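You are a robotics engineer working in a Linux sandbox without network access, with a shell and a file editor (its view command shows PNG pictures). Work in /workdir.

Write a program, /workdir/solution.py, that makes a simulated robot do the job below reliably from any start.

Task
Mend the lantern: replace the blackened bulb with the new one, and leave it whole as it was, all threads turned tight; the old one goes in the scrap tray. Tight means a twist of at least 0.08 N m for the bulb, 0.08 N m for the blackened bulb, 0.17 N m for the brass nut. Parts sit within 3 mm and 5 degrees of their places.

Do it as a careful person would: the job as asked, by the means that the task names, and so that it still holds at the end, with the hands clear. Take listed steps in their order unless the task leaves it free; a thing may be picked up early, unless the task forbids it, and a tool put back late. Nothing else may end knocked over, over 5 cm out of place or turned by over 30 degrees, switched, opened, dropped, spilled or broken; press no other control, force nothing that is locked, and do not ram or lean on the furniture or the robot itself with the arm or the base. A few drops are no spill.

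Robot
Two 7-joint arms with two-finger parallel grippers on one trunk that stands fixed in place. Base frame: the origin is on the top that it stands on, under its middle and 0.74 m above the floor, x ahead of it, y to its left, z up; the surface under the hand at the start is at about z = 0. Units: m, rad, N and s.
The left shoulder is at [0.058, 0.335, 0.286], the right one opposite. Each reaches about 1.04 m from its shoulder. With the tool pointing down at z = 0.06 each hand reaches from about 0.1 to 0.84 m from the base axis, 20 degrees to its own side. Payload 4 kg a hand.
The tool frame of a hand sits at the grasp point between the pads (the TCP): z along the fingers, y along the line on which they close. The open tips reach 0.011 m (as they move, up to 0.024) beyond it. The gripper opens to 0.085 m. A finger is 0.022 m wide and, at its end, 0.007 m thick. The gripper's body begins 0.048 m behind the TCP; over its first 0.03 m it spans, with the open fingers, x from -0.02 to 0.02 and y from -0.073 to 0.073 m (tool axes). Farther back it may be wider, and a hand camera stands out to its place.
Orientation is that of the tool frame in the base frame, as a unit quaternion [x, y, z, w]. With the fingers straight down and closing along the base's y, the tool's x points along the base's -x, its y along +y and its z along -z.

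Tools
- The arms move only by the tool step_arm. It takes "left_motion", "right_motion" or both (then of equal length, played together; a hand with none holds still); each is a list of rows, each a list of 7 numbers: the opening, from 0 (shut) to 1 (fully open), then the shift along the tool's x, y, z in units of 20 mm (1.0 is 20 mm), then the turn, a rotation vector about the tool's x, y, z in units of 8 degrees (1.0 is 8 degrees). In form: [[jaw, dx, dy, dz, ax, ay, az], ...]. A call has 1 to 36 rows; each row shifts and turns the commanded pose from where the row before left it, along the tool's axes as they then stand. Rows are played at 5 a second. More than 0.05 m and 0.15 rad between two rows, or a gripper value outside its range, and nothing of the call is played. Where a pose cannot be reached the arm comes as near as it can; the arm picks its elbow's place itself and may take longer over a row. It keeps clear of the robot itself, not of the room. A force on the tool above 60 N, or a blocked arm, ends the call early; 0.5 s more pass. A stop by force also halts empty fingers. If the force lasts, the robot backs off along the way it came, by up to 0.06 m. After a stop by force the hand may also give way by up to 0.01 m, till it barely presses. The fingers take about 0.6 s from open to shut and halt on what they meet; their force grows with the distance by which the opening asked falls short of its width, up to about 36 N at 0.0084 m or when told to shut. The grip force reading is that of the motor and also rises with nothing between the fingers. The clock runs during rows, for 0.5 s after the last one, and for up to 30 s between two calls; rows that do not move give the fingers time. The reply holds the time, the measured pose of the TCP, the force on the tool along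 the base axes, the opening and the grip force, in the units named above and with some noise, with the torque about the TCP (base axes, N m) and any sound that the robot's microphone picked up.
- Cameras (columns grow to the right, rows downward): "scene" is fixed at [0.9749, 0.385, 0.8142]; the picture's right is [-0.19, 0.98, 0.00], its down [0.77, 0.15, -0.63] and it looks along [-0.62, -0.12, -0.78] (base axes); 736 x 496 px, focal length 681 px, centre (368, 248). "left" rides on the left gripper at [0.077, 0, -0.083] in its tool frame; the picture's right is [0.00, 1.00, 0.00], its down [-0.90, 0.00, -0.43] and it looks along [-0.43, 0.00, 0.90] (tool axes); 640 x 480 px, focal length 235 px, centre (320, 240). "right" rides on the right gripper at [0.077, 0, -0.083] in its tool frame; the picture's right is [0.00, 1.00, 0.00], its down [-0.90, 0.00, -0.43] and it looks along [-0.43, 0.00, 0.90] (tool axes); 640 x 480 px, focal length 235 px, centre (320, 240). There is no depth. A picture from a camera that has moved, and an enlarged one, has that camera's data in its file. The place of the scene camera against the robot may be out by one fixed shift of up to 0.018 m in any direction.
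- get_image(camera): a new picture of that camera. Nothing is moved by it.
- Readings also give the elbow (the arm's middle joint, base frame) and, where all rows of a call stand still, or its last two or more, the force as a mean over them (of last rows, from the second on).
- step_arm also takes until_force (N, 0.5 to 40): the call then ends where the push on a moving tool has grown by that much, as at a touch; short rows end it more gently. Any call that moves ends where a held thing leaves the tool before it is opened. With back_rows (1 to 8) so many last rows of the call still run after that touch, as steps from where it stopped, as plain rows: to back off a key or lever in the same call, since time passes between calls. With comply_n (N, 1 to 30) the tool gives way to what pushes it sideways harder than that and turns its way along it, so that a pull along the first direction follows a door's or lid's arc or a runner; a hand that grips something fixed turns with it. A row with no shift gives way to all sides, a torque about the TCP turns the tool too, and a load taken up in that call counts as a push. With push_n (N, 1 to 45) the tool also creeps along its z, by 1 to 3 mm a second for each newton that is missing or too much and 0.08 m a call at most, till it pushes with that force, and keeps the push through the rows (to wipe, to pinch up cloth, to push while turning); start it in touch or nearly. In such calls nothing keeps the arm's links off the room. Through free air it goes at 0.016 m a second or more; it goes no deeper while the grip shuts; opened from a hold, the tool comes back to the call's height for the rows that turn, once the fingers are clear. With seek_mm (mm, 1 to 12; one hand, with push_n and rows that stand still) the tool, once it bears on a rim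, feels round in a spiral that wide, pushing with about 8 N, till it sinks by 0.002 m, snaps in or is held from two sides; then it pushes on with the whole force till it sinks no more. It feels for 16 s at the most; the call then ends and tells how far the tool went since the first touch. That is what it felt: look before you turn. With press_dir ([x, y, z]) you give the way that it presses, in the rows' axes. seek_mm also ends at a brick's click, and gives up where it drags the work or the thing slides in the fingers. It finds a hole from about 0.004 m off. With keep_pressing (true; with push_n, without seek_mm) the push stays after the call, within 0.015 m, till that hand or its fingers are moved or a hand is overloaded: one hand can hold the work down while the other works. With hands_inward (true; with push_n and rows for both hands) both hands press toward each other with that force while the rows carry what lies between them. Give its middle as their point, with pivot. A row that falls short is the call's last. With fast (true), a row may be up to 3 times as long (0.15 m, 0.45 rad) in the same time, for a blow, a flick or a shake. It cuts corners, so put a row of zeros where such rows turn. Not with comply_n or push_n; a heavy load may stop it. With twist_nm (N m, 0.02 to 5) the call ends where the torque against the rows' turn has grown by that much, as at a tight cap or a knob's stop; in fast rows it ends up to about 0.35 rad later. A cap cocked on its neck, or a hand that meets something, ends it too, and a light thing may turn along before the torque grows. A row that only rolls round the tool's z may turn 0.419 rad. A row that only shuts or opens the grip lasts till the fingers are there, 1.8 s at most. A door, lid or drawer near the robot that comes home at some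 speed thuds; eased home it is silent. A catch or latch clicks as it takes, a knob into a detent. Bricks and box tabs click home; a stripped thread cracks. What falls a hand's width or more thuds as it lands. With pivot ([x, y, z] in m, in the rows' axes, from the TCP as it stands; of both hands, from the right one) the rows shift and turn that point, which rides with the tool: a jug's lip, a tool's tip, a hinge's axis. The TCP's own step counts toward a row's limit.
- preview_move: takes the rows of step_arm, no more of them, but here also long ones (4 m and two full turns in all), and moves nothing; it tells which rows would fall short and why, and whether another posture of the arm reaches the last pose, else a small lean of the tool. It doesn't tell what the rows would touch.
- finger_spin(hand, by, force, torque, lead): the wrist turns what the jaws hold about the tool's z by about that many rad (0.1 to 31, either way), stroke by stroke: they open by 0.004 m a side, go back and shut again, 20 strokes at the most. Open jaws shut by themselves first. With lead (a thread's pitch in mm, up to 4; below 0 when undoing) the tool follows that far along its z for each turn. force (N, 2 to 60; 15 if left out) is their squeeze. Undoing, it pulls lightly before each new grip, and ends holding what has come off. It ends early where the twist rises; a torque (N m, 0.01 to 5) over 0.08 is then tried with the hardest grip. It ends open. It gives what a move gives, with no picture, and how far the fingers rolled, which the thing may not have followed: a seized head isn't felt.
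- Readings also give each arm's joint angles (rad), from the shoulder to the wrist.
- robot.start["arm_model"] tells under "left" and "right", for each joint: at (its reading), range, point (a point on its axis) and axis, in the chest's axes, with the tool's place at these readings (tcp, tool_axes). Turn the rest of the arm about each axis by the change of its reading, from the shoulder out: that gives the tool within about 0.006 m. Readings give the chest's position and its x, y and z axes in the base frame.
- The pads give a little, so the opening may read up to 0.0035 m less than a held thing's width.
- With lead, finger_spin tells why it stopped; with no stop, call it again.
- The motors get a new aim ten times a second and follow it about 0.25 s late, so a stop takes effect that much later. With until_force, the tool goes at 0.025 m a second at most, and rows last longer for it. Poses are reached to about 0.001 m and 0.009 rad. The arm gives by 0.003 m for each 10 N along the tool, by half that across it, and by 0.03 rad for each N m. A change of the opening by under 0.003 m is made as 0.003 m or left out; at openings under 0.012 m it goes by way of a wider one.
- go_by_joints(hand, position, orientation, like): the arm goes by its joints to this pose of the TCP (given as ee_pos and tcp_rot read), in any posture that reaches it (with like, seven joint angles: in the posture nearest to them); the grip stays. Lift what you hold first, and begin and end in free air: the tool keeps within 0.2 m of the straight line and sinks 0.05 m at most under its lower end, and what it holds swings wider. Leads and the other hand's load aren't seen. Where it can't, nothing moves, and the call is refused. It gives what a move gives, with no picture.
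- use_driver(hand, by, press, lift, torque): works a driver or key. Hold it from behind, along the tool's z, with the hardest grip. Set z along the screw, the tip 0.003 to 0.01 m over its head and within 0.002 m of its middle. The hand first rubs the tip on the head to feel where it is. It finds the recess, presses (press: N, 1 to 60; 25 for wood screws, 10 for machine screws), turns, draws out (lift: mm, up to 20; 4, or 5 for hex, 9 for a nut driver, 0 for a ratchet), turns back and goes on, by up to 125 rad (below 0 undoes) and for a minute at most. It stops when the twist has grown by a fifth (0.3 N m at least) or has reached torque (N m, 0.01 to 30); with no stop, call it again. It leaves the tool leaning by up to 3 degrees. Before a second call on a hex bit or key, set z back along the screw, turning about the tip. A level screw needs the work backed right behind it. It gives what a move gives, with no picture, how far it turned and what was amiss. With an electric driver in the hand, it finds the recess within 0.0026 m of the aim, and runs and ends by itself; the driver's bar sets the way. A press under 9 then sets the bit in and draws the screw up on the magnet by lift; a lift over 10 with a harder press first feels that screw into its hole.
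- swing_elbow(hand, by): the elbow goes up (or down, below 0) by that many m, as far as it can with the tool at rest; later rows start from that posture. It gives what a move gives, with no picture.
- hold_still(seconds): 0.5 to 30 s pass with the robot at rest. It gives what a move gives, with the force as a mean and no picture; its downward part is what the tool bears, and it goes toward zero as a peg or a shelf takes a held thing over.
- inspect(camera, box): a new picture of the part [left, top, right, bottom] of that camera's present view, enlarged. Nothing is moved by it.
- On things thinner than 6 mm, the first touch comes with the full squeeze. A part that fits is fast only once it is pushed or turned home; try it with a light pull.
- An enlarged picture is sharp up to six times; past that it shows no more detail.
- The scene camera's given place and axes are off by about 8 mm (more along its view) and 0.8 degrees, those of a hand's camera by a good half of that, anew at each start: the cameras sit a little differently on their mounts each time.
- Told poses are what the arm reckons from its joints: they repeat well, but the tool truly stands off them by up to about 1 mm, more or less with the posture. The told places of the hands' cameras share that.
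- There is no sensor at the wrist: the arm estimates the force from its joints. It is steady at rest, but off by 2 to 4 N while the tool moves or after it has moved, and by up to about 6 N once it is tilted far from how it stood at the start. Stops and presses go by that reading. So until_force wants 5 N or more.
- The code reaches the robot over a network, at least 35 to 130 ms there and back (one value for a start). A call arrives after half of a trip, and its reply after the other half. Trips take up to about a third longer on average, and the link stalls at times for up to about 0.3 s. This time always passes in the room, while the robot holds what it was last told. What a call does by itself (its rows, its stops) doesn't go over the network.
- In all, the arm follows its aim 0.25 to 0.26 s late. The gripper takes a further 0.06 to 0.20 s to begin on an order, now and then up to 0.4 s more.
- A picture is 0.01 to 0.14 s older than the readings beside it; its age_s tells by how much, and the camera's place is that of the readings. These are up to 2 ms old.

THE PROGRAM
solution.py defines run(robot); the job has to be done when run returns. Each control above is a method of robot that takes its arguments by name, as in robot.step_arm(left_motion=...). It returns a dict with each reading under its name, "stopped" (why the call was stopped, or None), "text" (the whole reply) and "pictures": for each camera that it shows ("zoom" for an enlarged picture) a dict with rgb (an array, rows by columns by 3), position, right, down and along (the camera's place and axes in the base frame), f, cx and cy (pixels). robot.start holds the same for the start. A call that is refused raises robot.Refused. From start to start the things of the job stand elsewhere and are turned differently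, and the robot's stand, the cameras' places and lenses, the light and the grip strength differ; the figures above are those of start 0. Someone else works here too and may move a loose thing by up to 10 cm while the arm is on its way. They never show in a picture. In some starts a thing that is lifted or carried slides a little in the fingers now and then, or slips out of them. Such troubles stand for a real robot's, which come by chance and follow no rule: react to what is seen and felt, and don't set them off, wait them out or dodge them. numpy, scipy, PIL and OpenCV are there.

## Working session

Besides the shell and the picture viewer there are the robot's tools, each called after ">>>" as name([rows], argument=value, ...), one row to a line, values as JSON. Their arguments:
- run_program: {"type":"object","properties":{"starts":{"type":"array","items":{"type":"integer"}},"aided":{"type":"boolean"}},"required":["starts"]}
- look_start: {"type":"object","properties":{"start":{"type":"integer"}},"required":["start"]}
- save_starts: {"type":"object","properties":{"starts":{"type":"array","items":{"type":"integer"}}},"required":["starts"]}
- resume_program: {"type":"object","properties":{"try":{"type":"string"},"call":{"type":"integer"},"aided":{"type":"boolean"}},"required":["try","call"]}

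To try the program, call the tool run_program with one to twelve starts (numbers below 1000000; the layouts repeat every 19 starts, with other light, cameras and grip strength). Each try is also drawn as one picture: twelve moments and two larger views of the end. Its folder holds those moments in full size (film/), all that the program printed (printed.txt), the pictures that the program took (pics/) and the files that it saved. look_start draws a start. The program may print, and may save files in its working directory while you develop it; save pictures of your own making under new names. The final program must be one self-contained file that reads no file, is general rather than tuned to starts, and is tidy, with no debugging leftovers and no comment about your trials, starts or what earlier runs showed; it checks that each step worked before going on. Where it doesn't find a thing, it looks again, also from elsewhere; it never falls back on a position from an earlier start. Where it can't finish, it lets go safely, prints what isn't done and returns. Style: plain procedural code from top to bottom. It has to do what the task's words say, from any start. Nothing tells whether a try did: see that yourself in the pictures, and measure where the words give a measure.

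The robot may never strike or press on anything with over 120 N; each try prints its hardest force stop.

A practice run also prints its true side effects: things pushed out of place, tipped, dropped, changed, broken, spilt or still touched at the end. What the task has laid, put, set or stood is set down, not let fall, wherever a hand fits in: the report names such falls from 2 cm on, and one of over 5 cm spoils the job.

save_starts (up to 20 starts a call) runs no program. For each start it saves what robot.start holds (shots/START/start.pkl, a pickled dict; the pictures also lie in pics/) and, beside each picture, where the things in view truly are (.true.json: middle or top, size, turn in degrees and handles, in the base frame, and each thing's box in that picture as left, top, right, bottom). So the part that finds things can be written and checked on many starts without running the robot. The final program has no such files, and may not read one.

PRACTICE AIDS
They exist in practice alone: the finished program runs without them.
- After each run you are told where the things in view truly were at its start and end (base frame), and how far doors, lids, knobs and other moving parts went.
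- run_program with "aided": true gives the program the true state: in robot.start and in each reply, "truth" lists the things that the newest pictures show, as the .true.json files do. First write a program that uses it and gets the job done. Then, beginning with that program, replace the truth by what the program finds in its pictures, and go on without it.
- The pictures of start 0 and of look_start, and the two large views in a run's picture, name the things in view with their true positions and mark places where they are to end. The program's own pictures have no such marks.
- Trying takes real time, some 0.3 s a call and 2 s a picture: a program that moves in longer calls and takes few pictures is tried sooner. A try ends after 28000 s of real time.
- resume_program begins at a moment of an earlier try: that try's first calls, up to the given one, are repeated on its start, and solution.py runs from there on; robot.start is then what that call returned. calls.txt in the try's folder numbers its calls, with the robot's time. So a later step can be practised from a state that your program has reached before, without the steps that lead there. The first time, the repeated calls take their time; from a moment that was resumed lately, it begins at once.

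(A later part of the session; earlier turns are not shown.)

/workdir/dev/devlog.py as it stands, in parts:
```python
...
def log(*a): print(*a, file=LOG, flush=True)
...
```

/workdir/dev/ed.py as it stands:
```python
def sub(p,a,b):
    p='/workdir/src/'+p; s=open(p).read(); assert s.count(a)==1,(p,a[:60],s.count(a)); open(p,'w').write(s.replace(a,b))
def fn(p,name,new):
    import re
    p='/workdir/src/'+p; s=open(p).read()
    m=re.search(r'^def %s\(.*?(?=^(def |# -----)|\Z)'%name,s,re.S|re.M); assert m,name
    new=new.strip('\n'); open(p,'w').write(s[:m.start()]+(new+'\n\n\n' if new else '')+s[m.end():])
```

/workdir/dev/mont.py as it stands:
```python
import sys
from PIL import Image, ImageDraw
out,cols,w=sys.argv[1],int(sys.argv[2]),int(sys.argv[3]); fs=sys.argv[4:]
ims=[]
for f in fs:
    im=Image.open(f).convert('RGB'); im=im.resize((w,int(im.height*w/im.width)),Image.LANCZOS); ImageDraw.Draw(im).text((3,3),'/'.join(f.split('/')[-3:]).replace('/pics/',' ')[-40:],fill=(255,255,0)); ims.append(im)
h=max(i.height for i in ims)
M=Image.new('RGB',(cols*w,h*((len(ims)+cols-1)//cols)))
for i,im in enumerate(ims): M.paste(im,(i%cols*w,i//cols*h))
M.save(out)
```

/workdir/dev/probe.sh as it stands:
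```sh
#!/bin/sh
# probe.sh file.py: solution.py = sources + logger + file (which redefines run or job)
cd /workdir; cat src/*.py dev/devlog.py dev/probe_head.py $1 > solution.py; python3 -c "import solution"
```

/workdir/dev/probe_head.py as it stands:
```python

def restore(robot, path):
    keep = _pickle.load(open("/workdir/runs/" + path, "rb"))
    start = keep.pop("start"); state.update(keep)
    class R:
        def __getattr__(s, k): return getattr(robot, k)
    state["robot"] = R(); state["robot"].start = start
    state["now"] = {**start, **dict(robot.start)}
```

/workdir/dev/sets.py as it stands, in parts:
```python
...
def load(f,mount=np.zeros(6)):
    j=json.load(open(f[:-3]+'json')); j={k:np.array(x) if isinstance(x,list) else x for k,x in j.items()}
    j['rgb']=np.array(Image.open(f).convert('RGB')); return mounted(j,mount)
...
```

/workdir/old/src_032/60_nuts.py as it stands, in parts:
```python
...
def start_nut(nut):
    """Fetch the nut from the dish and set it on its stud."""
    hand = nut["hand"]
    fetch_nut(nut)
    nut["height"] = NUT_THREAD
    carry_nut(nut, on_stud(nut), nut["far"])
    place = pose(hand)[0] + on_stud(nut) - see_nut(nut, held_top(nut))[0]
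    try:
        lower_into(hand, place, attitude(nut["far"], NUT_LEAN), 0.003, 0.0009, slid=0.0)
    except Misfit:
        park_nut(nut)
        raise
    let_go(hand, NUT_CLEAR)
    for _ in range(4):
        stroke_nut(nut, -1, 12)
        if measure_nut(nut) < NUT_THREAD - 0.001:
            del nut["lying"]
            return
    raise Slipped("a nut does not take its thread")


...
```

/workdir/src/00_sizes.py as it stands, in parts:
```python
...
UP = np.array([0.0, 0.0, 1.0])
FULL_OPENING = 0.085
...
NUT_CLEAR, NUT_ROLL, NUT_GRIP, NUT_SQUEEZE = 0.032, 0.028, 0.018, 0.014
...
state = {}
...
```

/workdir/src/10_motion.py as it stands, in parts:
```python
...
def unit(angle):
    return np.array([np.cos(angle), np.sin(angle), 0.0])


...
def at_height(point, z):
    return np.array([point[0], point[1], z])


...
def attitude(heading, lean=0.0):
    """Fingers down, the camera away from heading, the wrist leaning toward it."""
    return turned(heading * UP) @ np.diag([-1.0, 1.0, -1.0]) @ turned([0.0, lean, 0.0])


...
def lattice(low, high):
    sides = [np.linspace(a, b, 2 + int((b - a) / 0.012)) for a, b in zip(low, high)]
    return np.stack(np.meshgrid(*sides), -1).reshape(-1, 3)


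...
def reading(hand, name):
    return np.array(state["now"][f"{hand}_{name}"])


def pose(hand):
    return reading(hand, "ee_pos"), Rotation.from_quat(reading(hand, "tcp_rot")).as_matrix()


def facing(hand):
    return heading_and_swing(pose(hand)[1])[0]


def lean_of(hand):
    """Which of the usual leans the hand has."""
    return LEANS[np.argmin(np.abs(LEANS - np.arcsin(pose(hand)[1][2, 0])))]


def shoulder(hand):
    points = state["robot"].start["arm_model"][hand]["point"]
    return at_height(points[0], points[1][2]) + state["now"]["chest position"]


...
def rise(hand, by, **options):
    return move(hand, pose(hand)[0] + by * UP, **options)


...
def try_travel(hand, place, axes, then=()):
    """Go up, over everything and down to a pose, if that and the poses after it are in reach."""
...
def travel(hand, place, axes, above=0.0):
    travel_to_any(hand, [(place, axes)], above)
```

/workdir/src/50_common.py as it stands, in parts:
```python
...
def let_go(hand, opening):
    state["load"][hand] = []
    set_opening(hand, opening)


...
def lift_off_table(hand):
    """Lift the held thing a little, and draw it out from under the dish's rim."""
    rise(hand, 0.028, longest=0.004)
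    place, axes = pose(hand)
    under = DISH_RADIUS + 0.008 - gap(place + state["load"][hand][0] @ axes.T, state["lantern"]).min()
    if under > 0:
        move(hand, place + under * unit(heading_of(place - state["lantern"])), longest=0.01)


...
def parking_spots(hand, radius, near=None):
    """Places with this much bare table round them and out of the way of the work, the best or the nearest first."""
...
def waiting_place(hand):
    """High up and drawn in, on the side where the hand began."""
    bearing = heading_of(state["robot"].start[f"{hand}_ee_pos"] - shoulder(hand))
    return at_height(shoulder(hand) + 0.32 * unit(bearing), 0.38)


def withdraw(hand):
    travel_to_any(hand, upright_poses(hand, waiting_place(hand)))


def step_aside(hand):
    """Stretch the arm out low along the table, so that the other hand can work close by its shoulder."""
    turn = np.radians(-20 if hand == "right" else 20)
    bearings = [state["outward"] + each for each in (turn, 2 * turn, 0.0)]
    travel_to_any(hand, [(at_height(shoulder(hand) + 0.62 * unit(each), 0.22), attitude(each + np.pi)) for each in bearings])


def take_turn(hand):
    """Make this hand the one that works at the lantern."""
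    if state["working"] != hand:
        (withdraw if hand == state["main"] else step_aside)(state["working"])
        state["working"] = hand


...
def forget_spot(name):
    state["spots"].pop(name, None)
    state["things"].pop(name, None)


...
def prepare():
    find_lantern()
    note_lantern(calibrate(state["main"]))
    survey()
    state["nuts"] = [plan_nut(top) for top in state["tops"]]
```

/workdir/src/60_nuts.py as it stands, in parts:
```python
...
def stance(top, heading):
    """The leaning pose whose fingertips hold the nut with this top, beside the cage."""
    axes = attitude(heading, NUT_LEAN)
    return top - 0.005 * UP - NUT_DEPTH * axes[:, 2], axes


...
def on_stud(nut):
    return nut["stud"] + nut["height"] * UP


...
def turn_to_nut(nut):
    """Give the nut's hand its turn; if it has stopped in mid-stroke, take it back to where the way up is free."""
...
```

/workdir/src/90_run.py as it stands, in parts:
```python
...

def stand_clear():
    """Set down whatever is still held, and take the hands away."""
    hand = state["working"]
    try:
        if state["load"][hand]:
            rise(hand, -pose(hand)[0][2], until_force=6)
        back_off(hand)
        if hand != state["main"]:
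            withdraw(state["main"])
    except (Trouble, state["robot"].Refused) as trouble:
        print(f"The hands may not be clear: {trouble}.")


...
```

>>> run_program(starts=[238,239,240,241,242,243,244,245,246,248,253,266])

```text
start 238: the program ran to its end; ended at 1274 s after 564 calls; force stops 0; side effects: none; picture: runs/071_start238/film.png
truly, at the start (base frame, m): glass globe middle [0.247, -0.389, 0.103], turned -45.0 degrees; wire cage middle [0.247, -0.389, 0.12], turned -45.0 degrees; bulb middle [0.209, -0.601, 0.016], turned -66.0 degrees; brass nut middle [0.201, -0.342, 0.067], turned -45.0 degrees; brass nut middle [0.294, -0.436, 0.067], turned -45.0 degrees; blackened bulb middle [0.247, -0.389, 0.098], turned -45.0 degrees; scrap tray top [0.512, -0.569, 0.004], turned 140.0 degrees; leaflet middle [0.508, -0.195, 0.133], turned -33.0 degrees; scrap tray middle [0.512, -0.569, 0.015], turned -40.0 degrees; bulb block middle [0.381, -0.65, 0.012], turned -32.0 degrees
truly, at the end (base frame, m): glass globe middle [0.248, -0.389, 0.103], turned -45.0 degrees; wire cage middle [0.248, -0.389, 0.12], turned -45.0 degrees; bulb middle [0.247, -0.389, 0.098], turned -76.0 degrees; brass nut middle [0.201, -0.342, 0.067], turned 38.0 degrees; brass nut middle [0.294, -0.436, 0.067], turned -125.0 degrees; blackened bulb middle [0.519, -0.575, 0.021], turned -79.0 degrees; scrap tray top [0.512, -0.569, 0.004], turned 140.0 degrees; bulb block middle [0.381, -0.65, 0.012], turned -32.0 degrees; scrap tray middle [0.512, -0.569, 0.015], turned -40.0 degrees; leaflet middle [0.508, -0.195, 0.133], turned -33.0 degrees
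The lantern is mended.

start 239: the program ran to its end; ended at 1291 s after 574 calls; force stops 0; side effects: none; picture: runs/071_start239/film.png
truly, at the start (base frame, m): glass globe middle [0.247, -0.389, 0.103], turned -45.0 degrees; wire cage middle [0.247, -0.389, 0.12], turned -45.0 degrees; bulb middle [0.423, -0.732, 0.016], turned -70.0 degrees; brass nut middle [0.201, -0.342, 0.067], turned -45.0 degrees; brass nut middle [0.294, -0.436, 0.067], turned -45.0 degrees; blackened bulb middle [0.247, -0.389, 0.098], turned -45.0 degrees; scrap tray top [0.459, -0.515, 0.004], turned 136.0 degrees; leaflet middle [0.47, -0.226, 0.133], turned -39.0 degrees; scrap tray middle [0.459, -0.515, 0.015], turned -44.0 degrees; bulb block middle [0.319, -0.621, 0.012], turned -23.0 degrees
truly, at the end (base frame, m): glass globe middle [0.247, -0.388, 0.103], turned -45.0 degrees; wire cage middle [0.248, -0.389, 0.12], turned -45.0 degrees; bulb middle [0.247, -0.389, 0.098], turned -109.0 degrees; brass nut middle [0.201, -0.342, 0.067], turned -27.0 degrees; brass nut middle [0.294, -0.436, 0.067], turned 116.0 degrees; blackened bulb middle [0.456, -0.509, 0.021], turned 112.0 degrees; scrap tray top [0.459, -0.515, 0.004], turned 136.0 degrees; leaflet middle [0.47, -0.226, 0.133], turned -39.0 degrees; scrap tray middle [0.459, -0.515, 0.015], turned -44.0 degrees; bulb block middle [0.319, -0.621, 0.012], turned -23.0 degrees
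The lantern is mended.

start 240: the program ran to its end; ended at 1255 s after 562 calls; force stops 0; side effects: none; picture: runs/071_start240/film.png
truly, at the start (base frame, m): glass globe middle [0.247, -0.389, 0.103], turned -45.0 degrees; wire cage middle [0.247, -0.389, 0.12], turned -45.0 degrees; bulb middle [0.242, -0.6, 0.016], turned -94.0 degrees; brass nut middle [0.201, -0.342, 0.067], turned -45.0 degrees; brass nut middle [0.294, -0.436, 0.067], turned -45.0 degrees; blackened bulb middle [0.247, -0.389, 0.098], turned -45.0 degrees; scrap tray top [0.467, -0.507, 0.004], turned 150.0 degrees; leaflet middle [0.45, -0.158, 0.133], turned -53.0 degrees; scrap tray middle [0.467, -0.507, 0.015], turned -30.0 degrees; bulb block middle [0.328, -0.665, 0.012], turned -84.0 degrees
truly, at the end (base frame, m): glass globe middle [0.248, -0.389, 0.103], turned -45.0 degrees; wire cage middle [0.248, -0.388, 0.12], turned -45.0 degrees; bulb middle [0.247, -0.389, 0.098], turned -49.0 degrees; brass nut middle [0.201, -0.342, 0.067], turned 19.0 degrees; brass nut middle [0.294, -0.436, 0.067], turned 42.0 degrees; blackened bulb middle [0.465, -0.507, 0.02], turned -106.0 degrees; scrap tray top [0.467, -0.507, 0.004], turned 150.0 degrees; scrap tray middle [0.467, -0.507, 0.015], turned -30.0 degrees; leaflet middle [0.45, -0.158, 0.133], turned -53.0 degrees; bulb block middle [0.328, -0.665, 0.012], turned -84.0 degrees
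The lantern is mended.

start 241: the program ran to its end; ended at 1333 s after 636 calls; force stops 0; side effects: none; picture: runs/071_start241/film.png
truly, at the start (base frame, m): glass globe middle [0.247, -0.389, 0.103], turned -45.0 degrees; wire cage middle [0.247, -0.389, 0.12], turned -45.0 degrees; bulb middle [0.291, -0.592, 0.016], turned -20.0 degrees; brass nut middle [0.201, -0.342, 0.067], turned -45.0 degrees; brass nut middle [0.294, -0.436, 0.067], turned -45.0 degrees; blackened bulb middle [0.247, -0.389, 0.098], turned -45.0 degrees; scrap tray top [0.469, -0.53, 0.004], turned -72.0 degrees; bulb block middle [0.367, -0.638, 0.012], turned -58.0 degrees; scrap tray middle [0.469, -0.53, 0.015], turned 108.0 degrees; leaflet middle [0.547, -0.232, 0.133], turned -37.0 degrees
truly, at the end (base frame, m): glass globe middle [0.248, -0.388, 0.103], turned -45.0 degrees; wire cage middle [0.247, -0.388, 0.12], turned -45.0 degrees; bulb middle [0.247, -0.389, 0.098], turned -142.0 degrees; brass nut middle [0.201, -0.342, 0.067], turned -40.0 degrees; brass nut middle [0.294, -0.436, 0.067], turned 118.0 degrees; blackened bulb middle [0.479, -0.543, 0.02], turned 95.0 degrees; scrap tray top [0.469, -0.53, 0.004], turned -72.0 degrees; bulb block middle [0.367, -0.638, 0.012], turned -58.0 degrees; scrap tray middle [0.469, -0.53, 0.015], turned 108.0 degrees
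Trying again: the new bulb has been moved.
Trying again: the new bulb has to be laid where it is easier to take.
The lantern is mended.

start 242: the program ran to its end; ended at 1264 s after 592 calls; force stops 0; side effects: none; picture: runs/071_start242/film.png
truly, at the start (base frame, m): glass globe middle [0.247, -0.389, 0.103], turned -45.0 degrees; wire cage middle [0.247, -0.389, 0.12], turned -45.0 degrees; bulb middle [0.377, -0.521, 0.016], turned 101.0 degrees; brass nut middle [0.201, -0.342, 0.067], turned -45.0 degrees; brass nut middle [0.294, -0.436, 0.067], turned -45.0 degrees; blackened bulb middle [0.247, -0.389, 0.098], turned -45.0 degrees; scrap tray top [0.542, -0.496, 0.004], turned 131.0 degrees; leaflet middle [0.389, -0.169, 0.133], turned -29.0 degrees; bulb block middle [0.308, -0.631, 0.012], turned -55.0 degrees
truly, at the end (base frame, m): glass globe middle [0.248, -0.389, 0.103], turned -51.0 degrees; wire cage middle [0.248, -0.389, 0.12], turned -45.0 degrees; bulb middle [0.247, -0.389, 0.098], turned -101.0 degrees; brass nut middle [0.201, -0.342, 0.067], turned 58.0 degrees; brass nut middle [0.294, -0.436, 0.067], turned -6.0 degrees; blackened bulb middle [0.534, -0.496, 0.021], turned 117.0 degrees; scrap tray top [0.542, -0.496, 0.004], turned 131.0 degrees; bulb block middle [0.308, -0.631, 0.012], turned -55.0 degrees; leaflet middle [0.389, -0.169, 0.133], turned -29.0 degrees
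The lantern is mended.

start 243: the program ran to its end; ended at 1323 s after 614 calls; force stops 0; side effects: none; picture: runs/071_start243/film.png
truly, at the start (base frame, m): glass globe middle [0.247, -0.389, 0.103], turned -45.0 degrees; wire cage middle [0.247, -0.389, 0.12], turned -45.0 degrees; bulb middle [0.203, -0.575, 0.016], turned -179.0 degrees; brass nut middle [0.201, -0.342, 0.067], turned -45.0 degrees; brass nut middle [0.294, -0.436, 0.067], turned -45.0 degrees; blackened bulb middle [0.247, -0.389, 0.098], turned -45.0 degrees; scrap tray top [0.443, -0.472, 0.004], turned 134.0 degrees; scrap tray middle [0.443, -0.472, 0.015], turned -46.0 degrees; bulb block middle [0.399, -0.633, 0.012], turned -55.0 degrees; leaflet middle [0.487, -0.21, 0.133], turned -54.0 degrees
truly, at the end (base frame, m): glass globe middle [0.248, -0.39, 0.103], turned -47.0 degrees; wire cage middle [0.248, -0.389, 0.12], turned -45.0 degrees; bulb middle [0.247, -0.389, 0.098], turned -68.0 degrees; brass nut middle [0.201, -0.342, 0.067], turned -5.0 degrees; brass nut middle [0.294, -0.436, 0.067], turned 8.0 degrees; blackened bulb middle [0.442, -0.471, 0.021], turned 134.0 degrees; scrap tray top [0.443, -0.472, 0.004], turned 134.0 degrees; scrap tray middle [0.443, -0.472, 0.015], turned -46.0 degrees; bulb block middle [0.399, -0.633, 0.012], turned -55.0 degrees; leaflet middle [0.487, -0.21, 0.133], turned -54.0 degrees
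Trying again: a nut does not go onto its stud.
The lantern is mended.

start 244: the program ran to its end; ended at 1402 s after 726 calls; force stops 0; side effects: none; picture: runs/071_start244/film.png
truly, at the start (base frame, m): glass globe middle [0.247, -0.389, 0.103], turned -45.0 degrees; wire cage middle [0.247, -0.389, 0.12], turned -45.0 degrees; bulb middle [0.26, -0.656, 0.016], turned -124.0 degrees; brass nut middle [0.201, -0.342, 0.067], turned -45.0 degrees; brass nut middle [0.294, -0.436, 0.067], turned -45.0 degrees; blackened bulb middle [0.247, -0.389, 0.098], turned -45.0 degrees; scrap tray top [0.538, -0.536, 0.004], turned 126.0 degrees; leaflet middle [0.374, -0.194, 0.133], turned -34.0 degrees; bulb block middle [0.364, -0.611, 0.012], turned -54.0 degrees; scrap tray middle [0.538, -0.536, 0.015], turned -54.0 degrees
truly, at the end (base frame, m): glass globe middle [0.248, -0.389, 0.103], turned -96.0 degrees; wire cage middle [0.247, -0.389, 0.12], turned -44.0 degrees; bulb middle [0.247, -0.389, 0.098], turned -71.0 degrees; brass nut middle [0.201, -0.342, 0.067], turned 21.0 degrees; brass nut middle [0.294, -0.436, 0.067], turned 99.0 degrees; blackened bulb middle [0.535, -0.529, 0.02], turned 114.0 degrees; scrap tray top [0.538, -0.536, 0.004], turned 126.0 degrees; bulb block middle [0.364, -0.611, 0.012], turned -54.0 degrees; leaflet middle [0.374, -0.194, 0.133], turned -34.0 degrees; scrap tray middle [0.538, -0.536, 0.015], turned -54.0 degrees
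Trying again: the right hand lost what it held.
Trying again: the globe did not stand upright.
Trying again: the right hand lost what it held.
The lantern is mended.

start 245: the program ran to its end; ended at 883 s after 400 calls; force stops 0; side effects: none; picture: runs/071_start245/film.png
truly, at the start (base frame, m): glass globe middle [0.247, -0.389, 0.103], turned -45.0 degrees; wire cage middle [0.247, -0.389, 0.12], turned -45.0 degrees; bulb middle [0.26, -0.567, 0.016], turned -107.0 degrees; brass nut middle [0.201, -0.342, 0.067], turned -45.0 degrees; brass nut middle [0.294, -0.436, 0.067], turned -45.0 degrees; blackened bulb middle [0.247, -0.389, 0.098], turned -45.0 degrees; scrap tray top [0.535, -0.459, 0.004], turned 136.0 degrees; leaflet middle [0.384, -0.144, 0.133], turned -55.0 degrees; bulb block middle [0.452, -0.574, 0.012], turned -46.0 degrees; scrap tray middle [0.535, -0.459, 0.015], turned -44.0 degrees
truly, at the end (base frame, m): glass globe middle [0.156, -0.201, 0.029], turned -68.0 degrees; wire cage middle [0.478, -0.757, 0.064], turned -136.0 degrees; bulb middle [0.247, -0.389, 0.098], turned -75.0 degrees; brass nut middle [0.239, -0.318, 0.064], turned 108.0 degrees; brass nut middle [0.256, -0.462, 0.064], turned -170.0 degrees; blackened bulb middle [0.53, -0.473, 0.02], turned 36.0 degrees; scrap tray top [0.535, -0.459, 0.004], turned 136.0 degrees; leaflet middle [0.388, -0.143, 0.133], turned -56.0 degrees; bulb block middle [0.452, -0.574, 0.012], turned -46.0 degrees; scrap tray middle [0.535, -0.459, 0.015], turned -44.0 degrees
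Trying again: the globe has been moved.
Stopped: stopped in row 8 (left hand): the arm was blocked (hand on the other arm); the commanded pose is now the measured one. Not done: putting back the globe, putting back the cage, screwing the far nut tight, screwing the near nut tight.

start 246: the program ran to its end; ended at 1256 s after 572 calls; force stops 0; side effects: none; picture: runs/071_start246/film.png
truly, at the start (base frame, m): glass globe middle [0.247, -0.389, 0.103], turned -45.0 degrees; wire cage middle [0.247, -0.389, 0.12], turned -45.0 degrees; bulb middle [0.356, -0.714, 0.016], turned -104.0 degrees; brass nut middle [0.201, -0.342, 0.067], turned -45.0 degrees; brass nut middle [0.294, -0.436, 0.067], turned -45.0 degrees; blackened bulb middle [0.247, -0.389, 0.098], turned -45.0 degrees; scrap tray top [0.449, -0.522, 0.004], turned 136.0 degrees; leaflet middle [0.52, -0.254, 0.133], turned -38.0 degrees; scrap tray middle [0.449, -0.522, 0.015], turned -44.0 degrees; bulb block middle [0.319, -0.625, 0.012], turned -28.0 degrees
truly, at the end (base frame, m): glass globe middle [0.248, -0.389, 0.103], turned -51.0 degrees; wire cage middle [0.248, -0.389, 0.12], turned -45.0 degrees; bulb middle [0.247, -0.389, 0.098], turned -76.0 degrees; brass nut middle [0.201, -0.342, 0.067], turned -40.0 degrees; brass nut middle [0.294, -0.436, 0.067], turned 24.0 degrees; blackened bulb middle [0.435, -0.522, 0.021], turned 115.0 degrees; scrap tray top [0.449, -0.522, 0.004], turned 136.0 degrees; scrap tray middle [0.449, -0.522, 0.015], turned -44.0 degrees; bulb block middle [0.319, -0.625, 0.012], turned -28.0 degrees; leaflet middle [0.52, -0.254, 0.133], turned -38.0 degrees
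The lantern is mended.

start 248: the program ran to its end; ended at 1368 s after 645 calls; force stops 0; side effects: none; picture: runs/071_start248/film.png
truly, at the start (base frame, m): glass globe middle [0.247, -0.389, 0.103], turned -45.0 degrees; wire cage middle [0.247, -0.389, 0.12], turned -45.0 degrees; bulb middle [0.363, -0.708, 0.016], turned -67.0 degrees; brass nut middle [0.201, -0.342, 0.067], turned -45.0 degrees; brass nut middle [0.294, -0.436, 0.067], turned -45.0 degrees; blackened bulb middle [0.247, -0.389, 0.098], turned -45.0 degrees; scrap tray top [0.439, -0.519, 0.004], turned 121.0 degrees; scrap tray middle [0.439, -0.519, 0.015], turned -59.0 degrees; bulb block middle [0.291, -0.6, 0.012], turned -41.0 degrees; leaflet middle [0.56, -0.22, 0.133], turned -41.0 degrees
truly, at the end (base frame, m): glass globe middle [0.247, -0.39, 0.103], turned -47.0 degrees; wire cage middle [0.248, -0.389, 0.12], turned -45.0 degrees; bulb middle [0.247, -0.389, 0.098], turned -86.0 degrees; brass nut middle [0.201, -0.342, 0.067], turned 76.0 degrees; brass nut middle [0.294, -0.436, 0.067], turned -37.0 degrees; blackened bulb middle [0.433, -0.516, 0.021], turned 116.0 degrees; scrap tray top [0.439, -0.519, 0.004], turned 121.0 degrees; bulb block middle [0.291, -0.6, 0.012], turned -41.0 degrees; scrap tray middle [0.439, -0.519, 0.015], turned -59.0 degrees
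The lantern is mended.

start 253: the program ran to its end; ended at 1336 s after 603 calls; force stops 0; side effects: none; picture: runs/071_start253/film.png
truly, at the start (base frame, m): glass globe middle [0.389, 0.248, 0.103], turned 45.0 degrees; wire cage middle [0.389, 0.248, 0.12], turned 45.0 degrees; bulb middle [0.61, 0.212, 0.016], turned -99.0 degrees; brass nut middle [0.342, 0.201, 0.067], turned 45.0 degrees; brass nut middle [0.436, 0.294, 0.067], turned 45.0 degrees; blackened bulb middle [0.389, 0.248, 0.098], turned 45.0 degrees; scrap tray top [0.515, 0.459, 0.004], turned -150.0 degrees; leaflet middle [0.253, 0.561, 0.133], turned 55.0 degrees; scrap tray middle [0.515, 0.459, 0.015], turned 30.0 degrees; bulb block middle [0.651, 0.395, 0.012], turned 68.0 degrees
truly, at the end (base frame, m): glass globe middle [0.389, 0.246, 0.103], turned 44.0 degrees; wire cage middle [0.389, 0.247, 0.12], turned 45.0 degrees; bulb middle [0.389, 0.248, 0.098], turned -86.0 degrees; brass nut middle [0.342, 0.201, 0.067], turned 83.0 degrees; brass nut middle [0.436, 0.294, 0.067], turned 146.0 degrees; blackened bulb middle [0.52, 0.45, 0.021], turned 31.0 degrees; scrap tray top [0.515, 0.459, 0.004], turned -150.0 degrees; leaflet middle [0.253, 0.561, 0.133], turned 55.0 degrees; scrap tray middle [0.515, 0.459, 0.015], turned 30.0 degrees
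Trying again: the new bulb has to be laid where it is easier to take.
The lantern is mended.

start 266: the program ran to its end; ended at 1427 s after 621 calls; force stops 0; side effects: none; picture: runs/071_start266/film.png
truly, at the start (base frame, m): glass globe middle [0.389, 0.248, 0.103], turned 45.0 degrees; wire cage middle [0.389, 0.248, 0.12], turned 45.0 degrees; bulb middle [0.488, 0.386, 0.016], turned 7.0 degrees; brass nut middle [0.342, 0.201, 0.067], turned 45.0 degrees; brass nut middle [0.436, 0.294, 0.067], turned 45.0 degrees; blackened bulb middle [0.389, 0.248, 0.098], turned 45.0 degrees; scrap tray top [0.567, 0.527, 0.004], turned -126.0 degrees; leaflet middle [0.277, 0.534, 0.133], turned 40.0 degrees; scrap tray middle [0.567, 0.527, 0.015], turned 54.0 degrees; bulb block middle [0.565, 0.313, 0.012], turned 70.0 degrees
truly, at the end (base frame, m): glass globe middle [0.389, 0.248, 0.103], turned 45.0 degrees; wire cage middle [0.39, 0.248, 0.12], turned 45.0 degrees; bulb middle [0.389, 0.248, 0.098], turned -61.0 degrees; brass nut middle [0.342, 0.201, 0.067], turned -175.0 degrees; brass nut middle [0.436, 0.294, 0.067], turned -152.0 degrees; blackened bulb middle [0.562, 0.515, 0.02], turned -14.0 degrees; scrap tray top [0.567, 0.527, 0.004], turned -126.0 degrees; leaflet middle [0.277, 0.534, 0.133], turned 40.0 degrees; scrap tray middle [0.567, 0.527, 0.015], turned 54.0 degrees
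The lantern is mended.
```

```bash
cd /workdir; cmp solution.py old/final_071.py && cmp solution.py runs/071_start245/solution.py && echo same; cat runs/071_start245/printed.txt; sed -n '345,400p' runs/071_start245/calls.txt | tr '\n' ';'; echo; ls runs/071_start245/film; ls runs/071_start245/pics | grep png | tail -16 | tr '\n' ' '
```

```text
same
Trying again: the globe has been moved.
Stopped: stopped in row 8 (left hand): the arm was blocked (hand on the other arm); the commanded pose is now the measured one. Not done: putting back the globe, putting back the cage, screwing the far nut tight, screwing the near nut tight.
345 781.2 s step_arm;346 782.8 s step_arm;347 790.5 s finger_spin;348 791.7 s step_arm;349 795.3 s step_arm;350 796.8 s step_arm;351 805.0 s finger_spin;352 806.3 s step_arm;353 809.8 s step_arm;354 811.9 s step_arm;355 826.3 s finger_spin;356 827.5 s step_arm;357 828.5 s step_arm;358 828.6 s preview_move;359 829.3 s step_arm;360 830.6 s step_arm;361 830.6 s inspect;362 831.9 s step_arm;363 832.0 s preview_move;364 835.9 s step_arm;365 835.9 s inspect;366 836.1 s preview_move;367 837.2 s step_arm;368 838.0 s step_arm;369 838.1 s inspect;370 839.7 s hold_still;371 839.8 s preview_move;372 840.6 s step_arm;373 845.1 s step_arm;374 845.2 s inspect;375 846.0 s step_arm;376 846.1 s preview_move;377 850.6 s step_arm;378 850.7 s inspect;379 850.8 s preview_move;380 852.3 s step_arm;381 852.3 s inspect;382 852.5 s preview_move;383 854.2 s step_arm;384 854.2 s inspect;385 854.4 s preview_move;386 856.9 s step_arm;387 857.7 s step_arm;388 857.7 s inspect;389 858.5 s step_arm;390 861.1 s step_arm;391 862.2 s step_arm;392 864.2 s step_arm;393 864.2 s preview_move;394 866.3 s step_arm;395 868.4 s step_arm;396 874.9 s step_arm;397 875.8 s step_arm;398 875.9 s preview_move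;399 876.8 s step_arm;400 882.6 s step_arm;
00_0s.png
01_39s.png
02_71s.png
03_117s.png
04_152s.png
05_213s.png
06_265s.png
07_386s.png
08_479s.png
09_667s.png
10_790s.png
11_883s.png
211_zoom.png 228_zoom.png 236_zoom.png 325_right.png 334_right.png 338_zoom.png 341_zoom.png 345_zoom.png 409_zoom.png 414_zoom.png 418_zoom.png 423_zoom.png 427_zoom.png 430_zoom.png 433_zoom.png 437_zoom.png 
```

View /workdir/runs/071_start245/film.png

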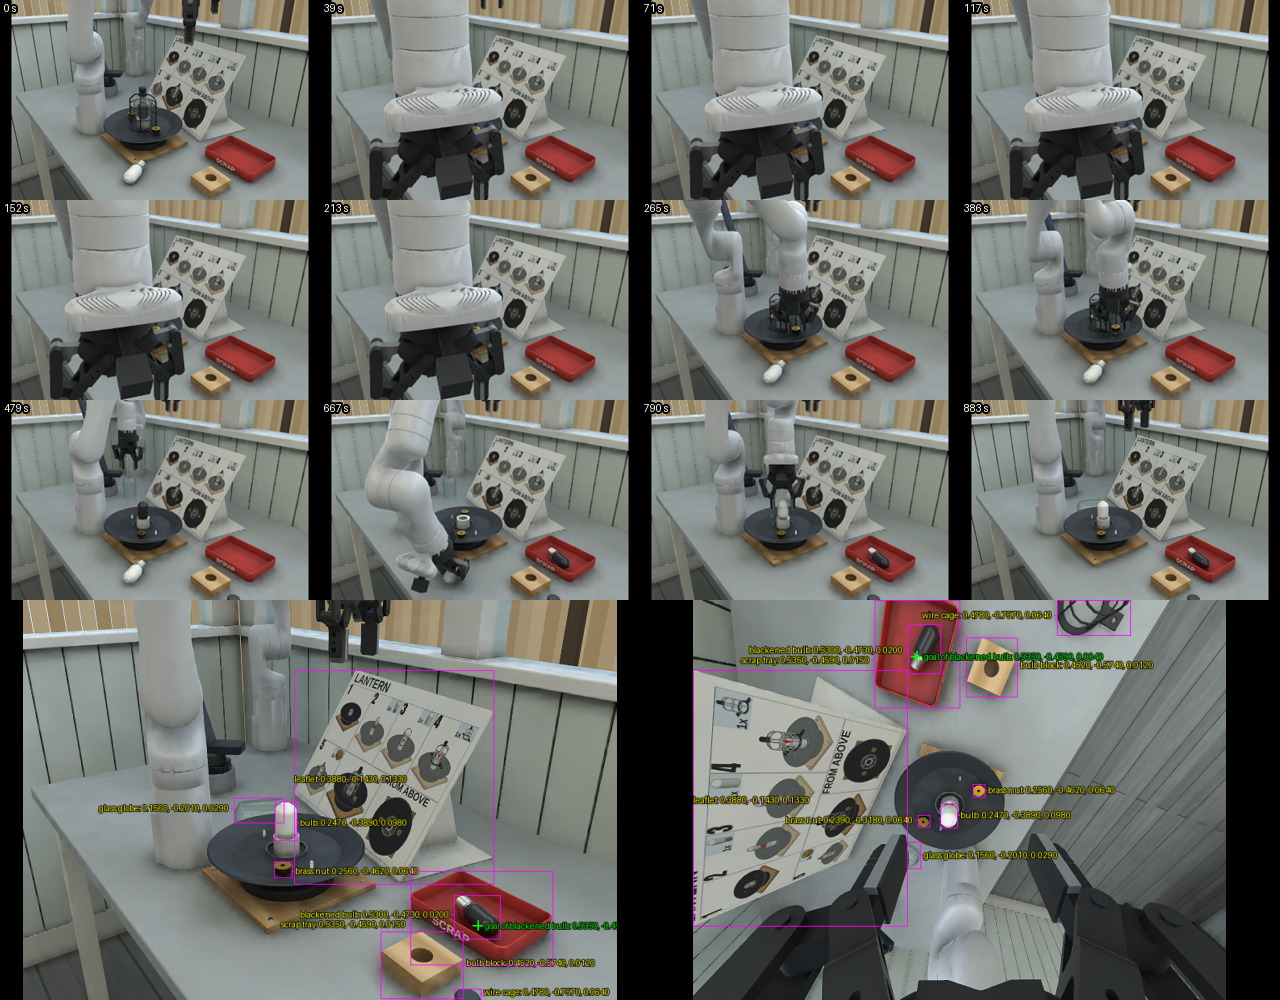

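```bash
cd /workdir; for n in 011_left 414_zoom 418_zoom 427_zoom 430_zoom 433_zoom 437_zoom; do echo $n $(cat runs/071_start245/pics/$n.json); done; ls runs/*/state_*put_back_globe.pkl | awk -F/ '{split($2,a,"start"); if (a[2]%19==17) print}'; cat > /tmp/p245.py <<'EOF'
def run(robot):
    log(robot.start["text"])
    log([(t["name"], t.get("centre"), t.get("tilt")) for t in robot.start.get("truth", [])])
    for camera in ("scene", "left", "right"):
        r = robot.get_image(camera=camera)
        log([(t["name"], t.get("centre"), t.get("tilt")) for t in r.get("truth", []) if "centre" in t])
EOF
dev/probe.sh /tmp/p245.py
```

```text
011_left {"position": [0.3382, 0.047, 0.4617], "right": [-0.7162, -0.6979, 0.0032], "down": [-0.6293, 0.6477, 0.4294], "along": [-0.3018, 0.3055, -0.9031], "f": 234.6, "cx": 320.0, "cy": 240.0, "age_s": 0.046}
414_zoom {"position": [0.1163, -0.0328, 0.2428], "right": [0.9827, -0.1853, -0.0025], "down": [-0.1663, -0.8877, 0.4292], "along": [-0.0817, -0.4213, -0.9032], "f": 356.6, "cx": 307.1, "cy": 364.8, "age_s": 0.025}
418_zoom {"position": [0.1287, 0.0428, 0.2044], "right": [0.9853, -0.1707, 0.0011], "down": [-0.1546, -0.8894, 0.4301], "along": [-0.0725, -0.424, -0.9028], "f": 625.5, "cx": 298.7, "cy": 224.0, "age_s": 0.03}
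427_zoom {"position": [0.1162, -0.0329, 0.2414], "right": [0.9823, -0.1871, 0.0012], "down": [-0.1691, -0.885, 0.4339], "along": [-0.0801, -0.4264, -0.9009], "f": 351.9, "cx": 309.5, "cy": 360.0, "age_s": 0.046}
430_zoom {"position": [0.1254, 0.0153, 0.3618], "right": [0.9823, -0.187, 0.0008], "down": [-0.1692, -0.8873, 0.429], "along": [-0.0795, -0.4216, -0.9033], "f": 234.6, "cx": 320.0, "cy": 240.0, "age_s": 0.027}
433_zoom {"position": [0.1593, 0.0539, 0.2427], "right": [0.9688, -0.2478, -0.0021], "down": [-0.2227, -0.8742, 0.4316], "along": [-0.1089, -0.4177, -0.9021], "f": 355.8, "cx": 306.4, "cy": 364.0, "age_s": 0.035}
437_zoom {"position": [0.1332, 0.1255, 0.2042], "right": [0.9377, 0.3473, 0.0006], "down": [0.3124, -0.8441, 0.4357], "along": [0.1518, -0.4083, -0.9001], "f": 628.2, "cx": 294.6, "cy": 222.6, "age_s": 0.045}
runs/015_start17/state_273_put_back_globe.pkl
runs/022_start55/state_280_put_back_globe.pkl
runs/030_start74/state_285_put_back_globe.pkl
runs/030_start74/state_298_put_back_globe.pkl
runs/032_start93/state_277_put_back_globe.pkl
runs/046_start169/state_371_put_back_globe.pkl
runs/051_start188/state_355_put_back_globe.pkl
runs/053_start188/state_357_put_back_globe.pkl
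runs/053_start207/state_357_put_back_globe.pkl
```

>>> resume_program(try="071_start245", call=395, aided=true)

```text
start 245: the program ran to its end; ended at 869 s after 3 calls; force stops 0; side effects: lantern globe is still touched; picture: runs/072_start245/film.png
truly, at the start (base frame, m): glass globe middle [0.247, -0.389, 0.103], turned -45.0 degrees; wire cage middle [0.247, -0.389, 0.12], turned -45.0 degrees; bulb middle [0.26, -0.567, 0.016], turned -107.0 degrees; brass nut middle [0.201, -0.342, 0.067], turned -45.0 degrees; brass nut middle [0.294, -0.436, 0.067], turned -45.0 degrees; blackened bulb middle [0.247, -0.389, 0.098], turned -45.0 degrees; scrap tray top [0.535, -0.459, 0.004], turned 136.0 degrees; leaflet middle [0.384, -0.144, 0.133], turned -55.0 degrees; bulb block middle [0.452, -0.574, 0.012], turned -46.0 degrees; scrap tray middle [0.535, -0.459, 0.015], turned -44.0 degrees
truly, at the end (base frame, m): glass globe middle [0.256, -0.04, 0.271], turned 35.0 degrees; wire cage middle [0.478, -0.757, 0.064], turned -136.0 degrees; bulb middle [0.247, -0.389, 0.098], turned -75.0 degrees; brass nut middle [0.239, -0.318, 0.064], turned 108.0 degrees; brass nut middle [0.256, -0.462, 0.064], turned -170.0 degrees; blackened bulb middle [0.53, -0.473, 0.02], turned 36.0 degrees; scrap tray top [0.535, -0.459, 0.004], turned 136.0 degrees; leaflet middle [0.384, -0.144, 0.133], turned -55.0 degrees
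```

```bash
cd /workdir; cp old/final_071.py solution.py; rm -f log.txt; d=$(ls -d runs/*_start245 | tail -1); echo $d; cat $d/log.txt | cut -c1-600; ls $d/pics
```

```text
runs/072_start245
clock: 868.4
left_ee_pos: [0.3309, 0.0513, 0.3886]
left_tcp_rot: [0.933, -0.355, 0.056, 0.027]
left_force: [-0.6, -0.9, -0.5]
left_moment: [0.01, -0.09, -0.02]
left_gripper_width: 0.0324
left_finger_force: 0.1
left_joint angles: [1.03, 0.08, 0.26, 1.522, -0.026, 1.417, -0.042]
left_elbow: [0.0832, 0.3029, 0.7051]
right_ee_pos: [0.2545, -0.0385, 0.2965]
right_tcp_rot: [0.695, 0.717, -0.013, 0.061]
right_force: [0.3, -0.1, 0.7]
right_moment: [0.11, 0.06, -0.06]
right_gripper_width: 0.0569
right_finger_force: 25.1
right_joint angles: [0.37, 0.264, -0.892, 1.702, 0.309, 1.36, 0.271]
right_elbow: [0.1609, -0.2989, 0.6929]
right joints allow a turn about the tool's z of: [3.491, -3.665]
chest position: [-0.0, -0.0001, 0.2857]
chest axes: [[1.0, -0.0002, 0.0], [0.0002, 1.0, 0.0001], [0.0, -0.0001, 1.0]]
stops so far: 1
stopped in row 8 (left hand): the arm was blocked (hand on the other arm); the commanded pose is now the measured one
[('glass globe', [0.256, -0.041, 0.271], 7), ('wire cage', [0.478, -0.757, 0.064], 0), ('bulb', [0.247, -0.389, 0.098], 0), ('brass nut', [0.239, -0.318, 0.064], 0), ('brass nut', [0.256, -0.462, 0.064], 0), ('blackened bulb', [0.53, -0.473, 0.02], 91), ('scrap tray', None, None), ('leaflet', [0.384, -0.144, 0.133], 0)]
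[('glass globe', [0.256, -0.041, 0.271], 7), ('wire cage', [0.478, -0.757, 0.064], 0), ('bulb', [0.247, -0.389, 0.098], 0), ('brass nut', [0.239, -0.318, 0.064], 0), ('brass nut', [0.256, -0.462, 0.064], 0), ('blackened bulb', [0.53, -0.473, 0.02], 91), ('leaflet', [0.384, -0.144, 0.133], 0)]
[('glass globe', [0.256, -0.04, 0.271], 7), ('wire cage', [0.478, -0.757, 0.064], 0), ('bulb', [0.247, -0.389, 0.098], 0), ('brass nut', [0.239, -0.318, 0.064], 0), ('brass nut', [0.256, -0.462, 0.064], 0), ('blackened bulb', [0.53, -0.473, 0.02], 91), ('leaflet', [0.384, -0.144, 0.133], 0)]
[('glass globe', [0.256, -0.04, 0.271], 7), ('wire cage', [0.478, -0.757, 0.064], 0), ('bulb', [0.247, -0.389, 0.098], 0), ('brass nut', [0.239, -0.318, 0.064], 0), ('brass nut', [0.256, -0.462, 0.064], 0), ('blackened bulb', [0.53, -0.473, 0.02], 91), ('leaflet', [0.384, -0.144, 0.133], 0)]
447_scene.json
447_scene.png
448_left.json
448_left.png
449_right.json
449_right.png
```

```bash
cd /workdir; python3 dev/mont.py /tmp/m.png 3 600 runs/072_start245/pics/447_scene.png runs/072_start245/pics/448_left.png runs/072_start245/pics/449_right.png; grep -n "waiting_place\|withdraw" src/*.py; ls runs/053_start207/*.pkl; cat > /tmp/o245.py <<'EOF'
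import sys; sys.path.insert(0,'/workdir/dev')
from sets import *
for d in sorted(glob.glob('/workdir/runs/071_start*'))+sorted(glob.glob('/workdir/runs/064_start*')):
    j=[json.load(open(f)) for f in (d+'/pics/000_left.json',d+'/pics/000_right.json')]
    out=[]
    for h,s,x in zip('LR',(0.335,-0.335),j):
        p=np.array(x['position'])+[0.077,0,-0.083]; b=np.arctan2(p[1]-s,p[0]-0.058)
        out.append('%s start %s bearing %4.0f wait %s'%(h,p[:2].round(2),np.degrees(b),(np.array([0.058,s])+0.32*unit(b)[:2]).round(2)))
    n=int(d.split('start')[-1]); print(n,n%19,*out)
EOF
python3 /tmp/o245.py
```

```text
src/50_common.py:74:    withdraw(hand)
src/50_common.py:142:    return (stands < 0.06) | (gap(points, waiting_place(state["helper"])) < 0.1)
src/50_common.py:159:def waiting_place(hand):
src/50_common.py:165:def withdraw(hand):
src/50_common.py:166:    travel_to_any(hand, upright_poses(hand, waiting_place(hand)))
src/50_common.py:179:        (withdraw if hand == state["main"] else step_aside)(state["working"])
src/50_common.py:199:        withdraw("left")
src/50_common.py:200:        withdraw("right")
src/50_common.py:205:            withdraw(other)
src/90_run.py:11:            withdraw(state["main"])
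runs/053_start207/state_000_prepare.pkl
runs/053_start207/state_041_take_off_nut.pkl
runs/053_start207/state_122_take_off_nut.pkl
runs/053_start207/state_186_take_off_cage.pkl
runs/053_start207/state_215_take_off_globe.pkl
runs/053_start207/state_231_scrap_old_bulb.pkl
runs/053_start207/state_288_fit_new_bulb.pkl
runs/053_start207/state_357_put_back_globe.pkl
runs/053_start207/state_385_put_back_cage.pkl
runs/053_start207/state_413_put_back_nut.pkl
runs/053_start207/state_498_put_back_nut.pkl
238 10 L start [ 0.54 -0.05] bearing  -38 wait [0.31 0.14] R start [ 0.48 -0.57] bearing  -30 wait [ 0.34 -0.49]
239 11 L start [ 0.37 -0.07] bearing  -53 wait [0.25 0.08] R start [ 0.4  -0.47] bearing  -22 wait [ 0.35 -0.45]
240 12 L start [ 0.46 -0.03] bearing  -42 wait [0.3  0.12] R start [ 0.43 -0.46] bearing  -18 wait [ 0.36 -0.44]
241 13 L start [ 0.46 -0.06] bearing  -45 wait [0.29 0.11] R start [ 0.4  -0.57] bearing  -34 wait [ 0.32 -0.51]
242 14 L start [ 0.46 -0.01] bearing  -41 wait [0.3  0.13] R start [ 0.16 -0.65] bearing  -71 wait [ 0.16 -0.64]
243 15 L start [ 0.46 -0.01] bearing  -40 wait [0.3  0.13] R start [ 0.48 -0.56] bearing  -28 wait [ 0.34 -0.49]
244 16 L start [ 0.54 -0.04] bearing  -38 wait [0.31 0.14] R start [ 0.39 -0.49] bearing  -24 wait [ 0.35 -0.47]
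245 17 L start [ 0.45 -0.07] bearing  -46 wait [0.28 0.11] R start [ 0.38 -0.48] bearing  -24 wait [ 0.35 -0.47]
246 18 L start [ 0.54 -0.08] bearing  -41 wait [0.3  0.13] R start [ 0.36 -0.5 ] bearing  -29 wait [ 0.34 -0.49]
248 1 L start [ 0.37 -0.07] bearing  -53 wait [0.25 0.08] R start [ 0.35 -0.52] bearing  -32 wait [ 0.33 -0.5 ]
253 6 L start [0.42 0.46] bearing   19 wait [0.36 0.44] R start [0.37 0.05] bearing   51 wait [ 0.26 -0.09]
266 0 L start [0.46 0.51] bearing   24 wait [0.35 0.46] R start [0.37 0.04] bearing   50 wait [ 0.26 -0.09]
226 17 L start [ 0.46 -0.04] bearing  -43 wait [0.29 0.12] R start [ 0.4  -0.44] bearing  -18 wait [ 0.36 -0.43]
227 18 L start [ 0.37 -0.07] bearing  -52 wait [0.25 0.08] R start [ 0.46 -0.54] bearing  -27 wait [ 0.34 -0.48]
229 1 L start [ 0.46 -0.05] bearing  -44 wait [0.29 0.11] R start [ 0.42 -0.44] bearing  -16 wait [ 0.36 -0.43]
230 2 L start [ 0.45 -0.08] bearing  -46 wait [0.28 0.1 ] R start [ 0.41 -0.63] bearing  -39 wait [ 0.31 -0.54]
231 3 L start [ 0.54 -0.03] bearing  -37 wait [0.31 0.14] R start [ 0.38 -0.5 ] bearing  -27 wait [ 0.34 -0.48]
232 4 L start [ 0.46 -0.03] bearing  -43 wait [0.29 0.12] R start [ 0.44 -0.48] bearing  -20 wait [ 0.36 -0.45]
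233 5 L start [ 0.46 -0.  ] bearing  -40 wait [0.3  0.13] R start [ 0.41 -0.47] bearing  -21 wait [ 0.36 -0.45]
234 6 L start [0.44 0.61] bearing   36 wait [0.32 0.52] R start [0.37 0.07] bearing   53 wait [ 0.25 -0.08]
235 7 L start [ 0.46 -0.07] bearing  -46 wait [0.28 0.11] R start [ 0.34 -0.53] bearing  -34 wait [ 0.32 -0.52]
236 8 L start [ 0.54 -0.08] bearing  -41 wait [0.3  0.13] R start [ 0.44 -0.61] bearing  -35 wait [ 0.32 -0.52]
237 9 L start [ 0.54 -0.01] bearing  -35 wait [0.32 0.15] R start [ 0.39 -0.49] bearing  -25 wait [ 0.35 -0.47]
247 0 L start [0.49 0.61] bearing   32 wait [0.33 0.51] R start [0.37 0.06] bearing   51 wait [ 0.26 -0.09]
```

View /tmp/m.png

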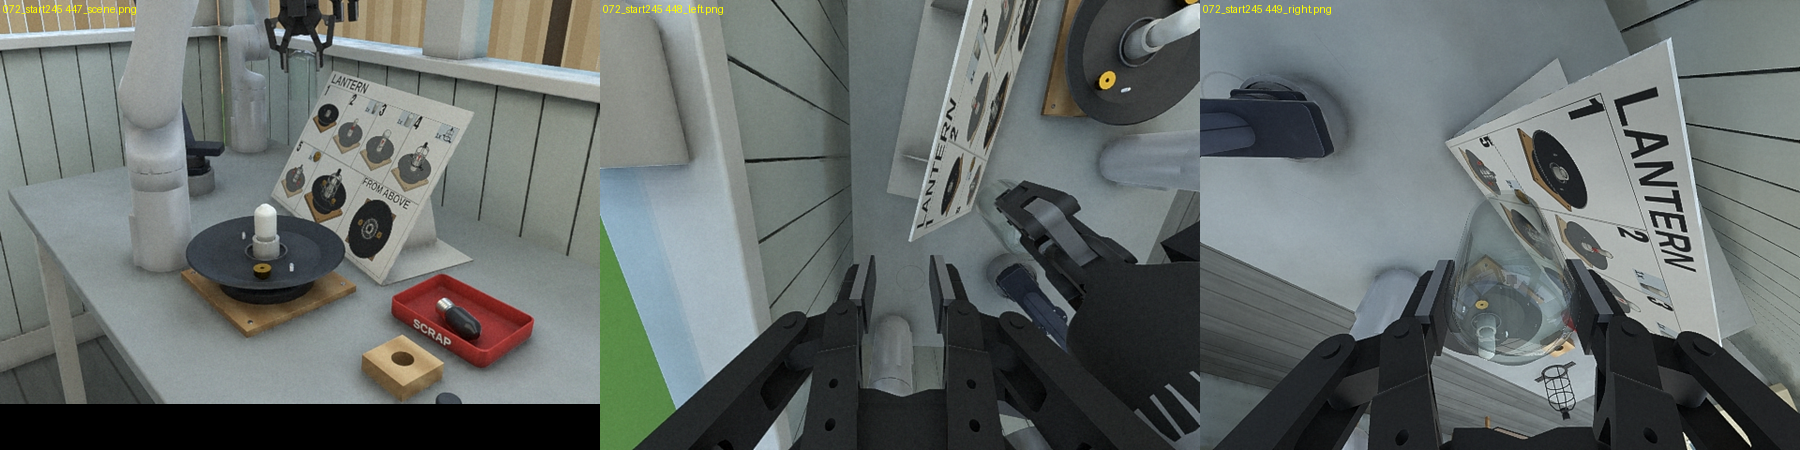

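```bash
cd /workdir; python3 - <<'EOF'
import sys; sys.path.insert(0,'dev')
from ed import *
sub('50_common.py','''def step_aside(hand):''','''def fold_up(hand):
    """Raise the idle hand close by its shoulder, over the other arm's wrist."""
    withdraw(hand)
    place = shoulder(hand) + 0.7 * (waiting_place(hand) - shoulder(hand))
    for z in (0.64, 0.58, 0.5):
        if try_travel(hand, at_height(place, z), pose(hand)[1]):
            return


def step_aside(hand):''')
sub('50_common.py','''    if state["working"] != hand:
        (withdraw if hand == state["main"] else step_aside)(state["working"])
        state["working"] = hand
''','''    if state["working"] == hand:
        return
    if hand == state["main"]:
        fold_up(state["helper"])
    else:
        step_aside(state["main"])
        withdraw(hand)
    state["working"] = hand
''')
sub('50_common.py','''            withdraw(other)
''','''            fold_up(other)
''')
sub('90_run.py','''def stand_clear():''','''def set_down(hand):
    """Lower the held thing till it rests; one that is on its way goes over free table first."""
    place, axes = pose(hand)
    for spot in parking_spots(hand, 0.06, place) if place[2] > 0.22 else ():
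        if try_travel(hand, at_height(spot, 0.22), attitude(facing(hand), lean_of(hand))):
            break
    rise(hand, -pose(hand)[0][2], until_force=6)


def stand_clear():''')
sub('90_run.py','''            rise(hand, -pose(hand)[0][2], until_force=6)
        back_off''','''            set_down(hand)
        back_off''')
sub('90_run.py','''    place, axes = pose(hand)
    for spot''','''    place = pose(hand)[0]
    for spot''')
EOF
cat > /tmp/pf.py <<'EOF'
def run(robot):
    hands = ("left", "right")
    if robot.start["clock"] > 300:
        restore(robot, "053_start207/state_357_put_back_globe.pkl")
        forget_spot("globe"); state["last"] = "right"; state["opening"]["right"] = 0.052; state["opening"]["left"] = NUT_CLEAR
        state["load"]["right"] = [lattice((-0.027, -0.027, 0.0), (0.027, 0.027, 0.064)) + 0.008 * UP]
        stand_clear()
        return
    state.update(robot=robot, now=dict(robot.start), things={}, spots={}, headings={}, main="left", working="left",
                 load={hand: [] for hand in hands}, opening={hand: FULL_OPENING for hand in hands},
                 mount={hand: np.zeros(6) for hand in hands})
    prepare()
    main, helper = state["main"], state["helper"]
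    log("helper", pose(helper)[0], reading(helper, "elbow"), [n["hand"] for n in state["nuts"]])
    robot.get_image(camera=helper)
    nut = state["nuts"][0]
    if nut["hand"] == helper:
        turn_to_nut(nut)
        let_go(helper, NUT_CLEAR)
        travel(helper, *stance(on_stud(nut), nut["far"]), above=0.03)
        take_turn(main)
        log("helper", pose(helper)[0], reading(helper, "elbow"))
    best = parking_spots(main, 0.053)
    log("spots", best[:4])
    if main == "right":
        for start, heading in (((0.16, 0.053, 0.13), -70), ((0.13, 0.06, 0.13), -100)):
            try:
                state["load"][main] = []
                travel(main, np.array(start), attitude(np.radians(heading)))
                state["load"][main] = [lattice((-0.027, -0.027, 0.0), (0.027, 0.027, 0.064)) + 0.008 * UP]
                travel(main, at_height(state["lantern"], 0.28), attitude(np.radians(-135)))
            except Trouble as t:
                log("trouble", t)
            log("helper", pose(helper)[0])
EOF
dev/probe.sh /tmp/pf.py
```

```text
(no output)
```

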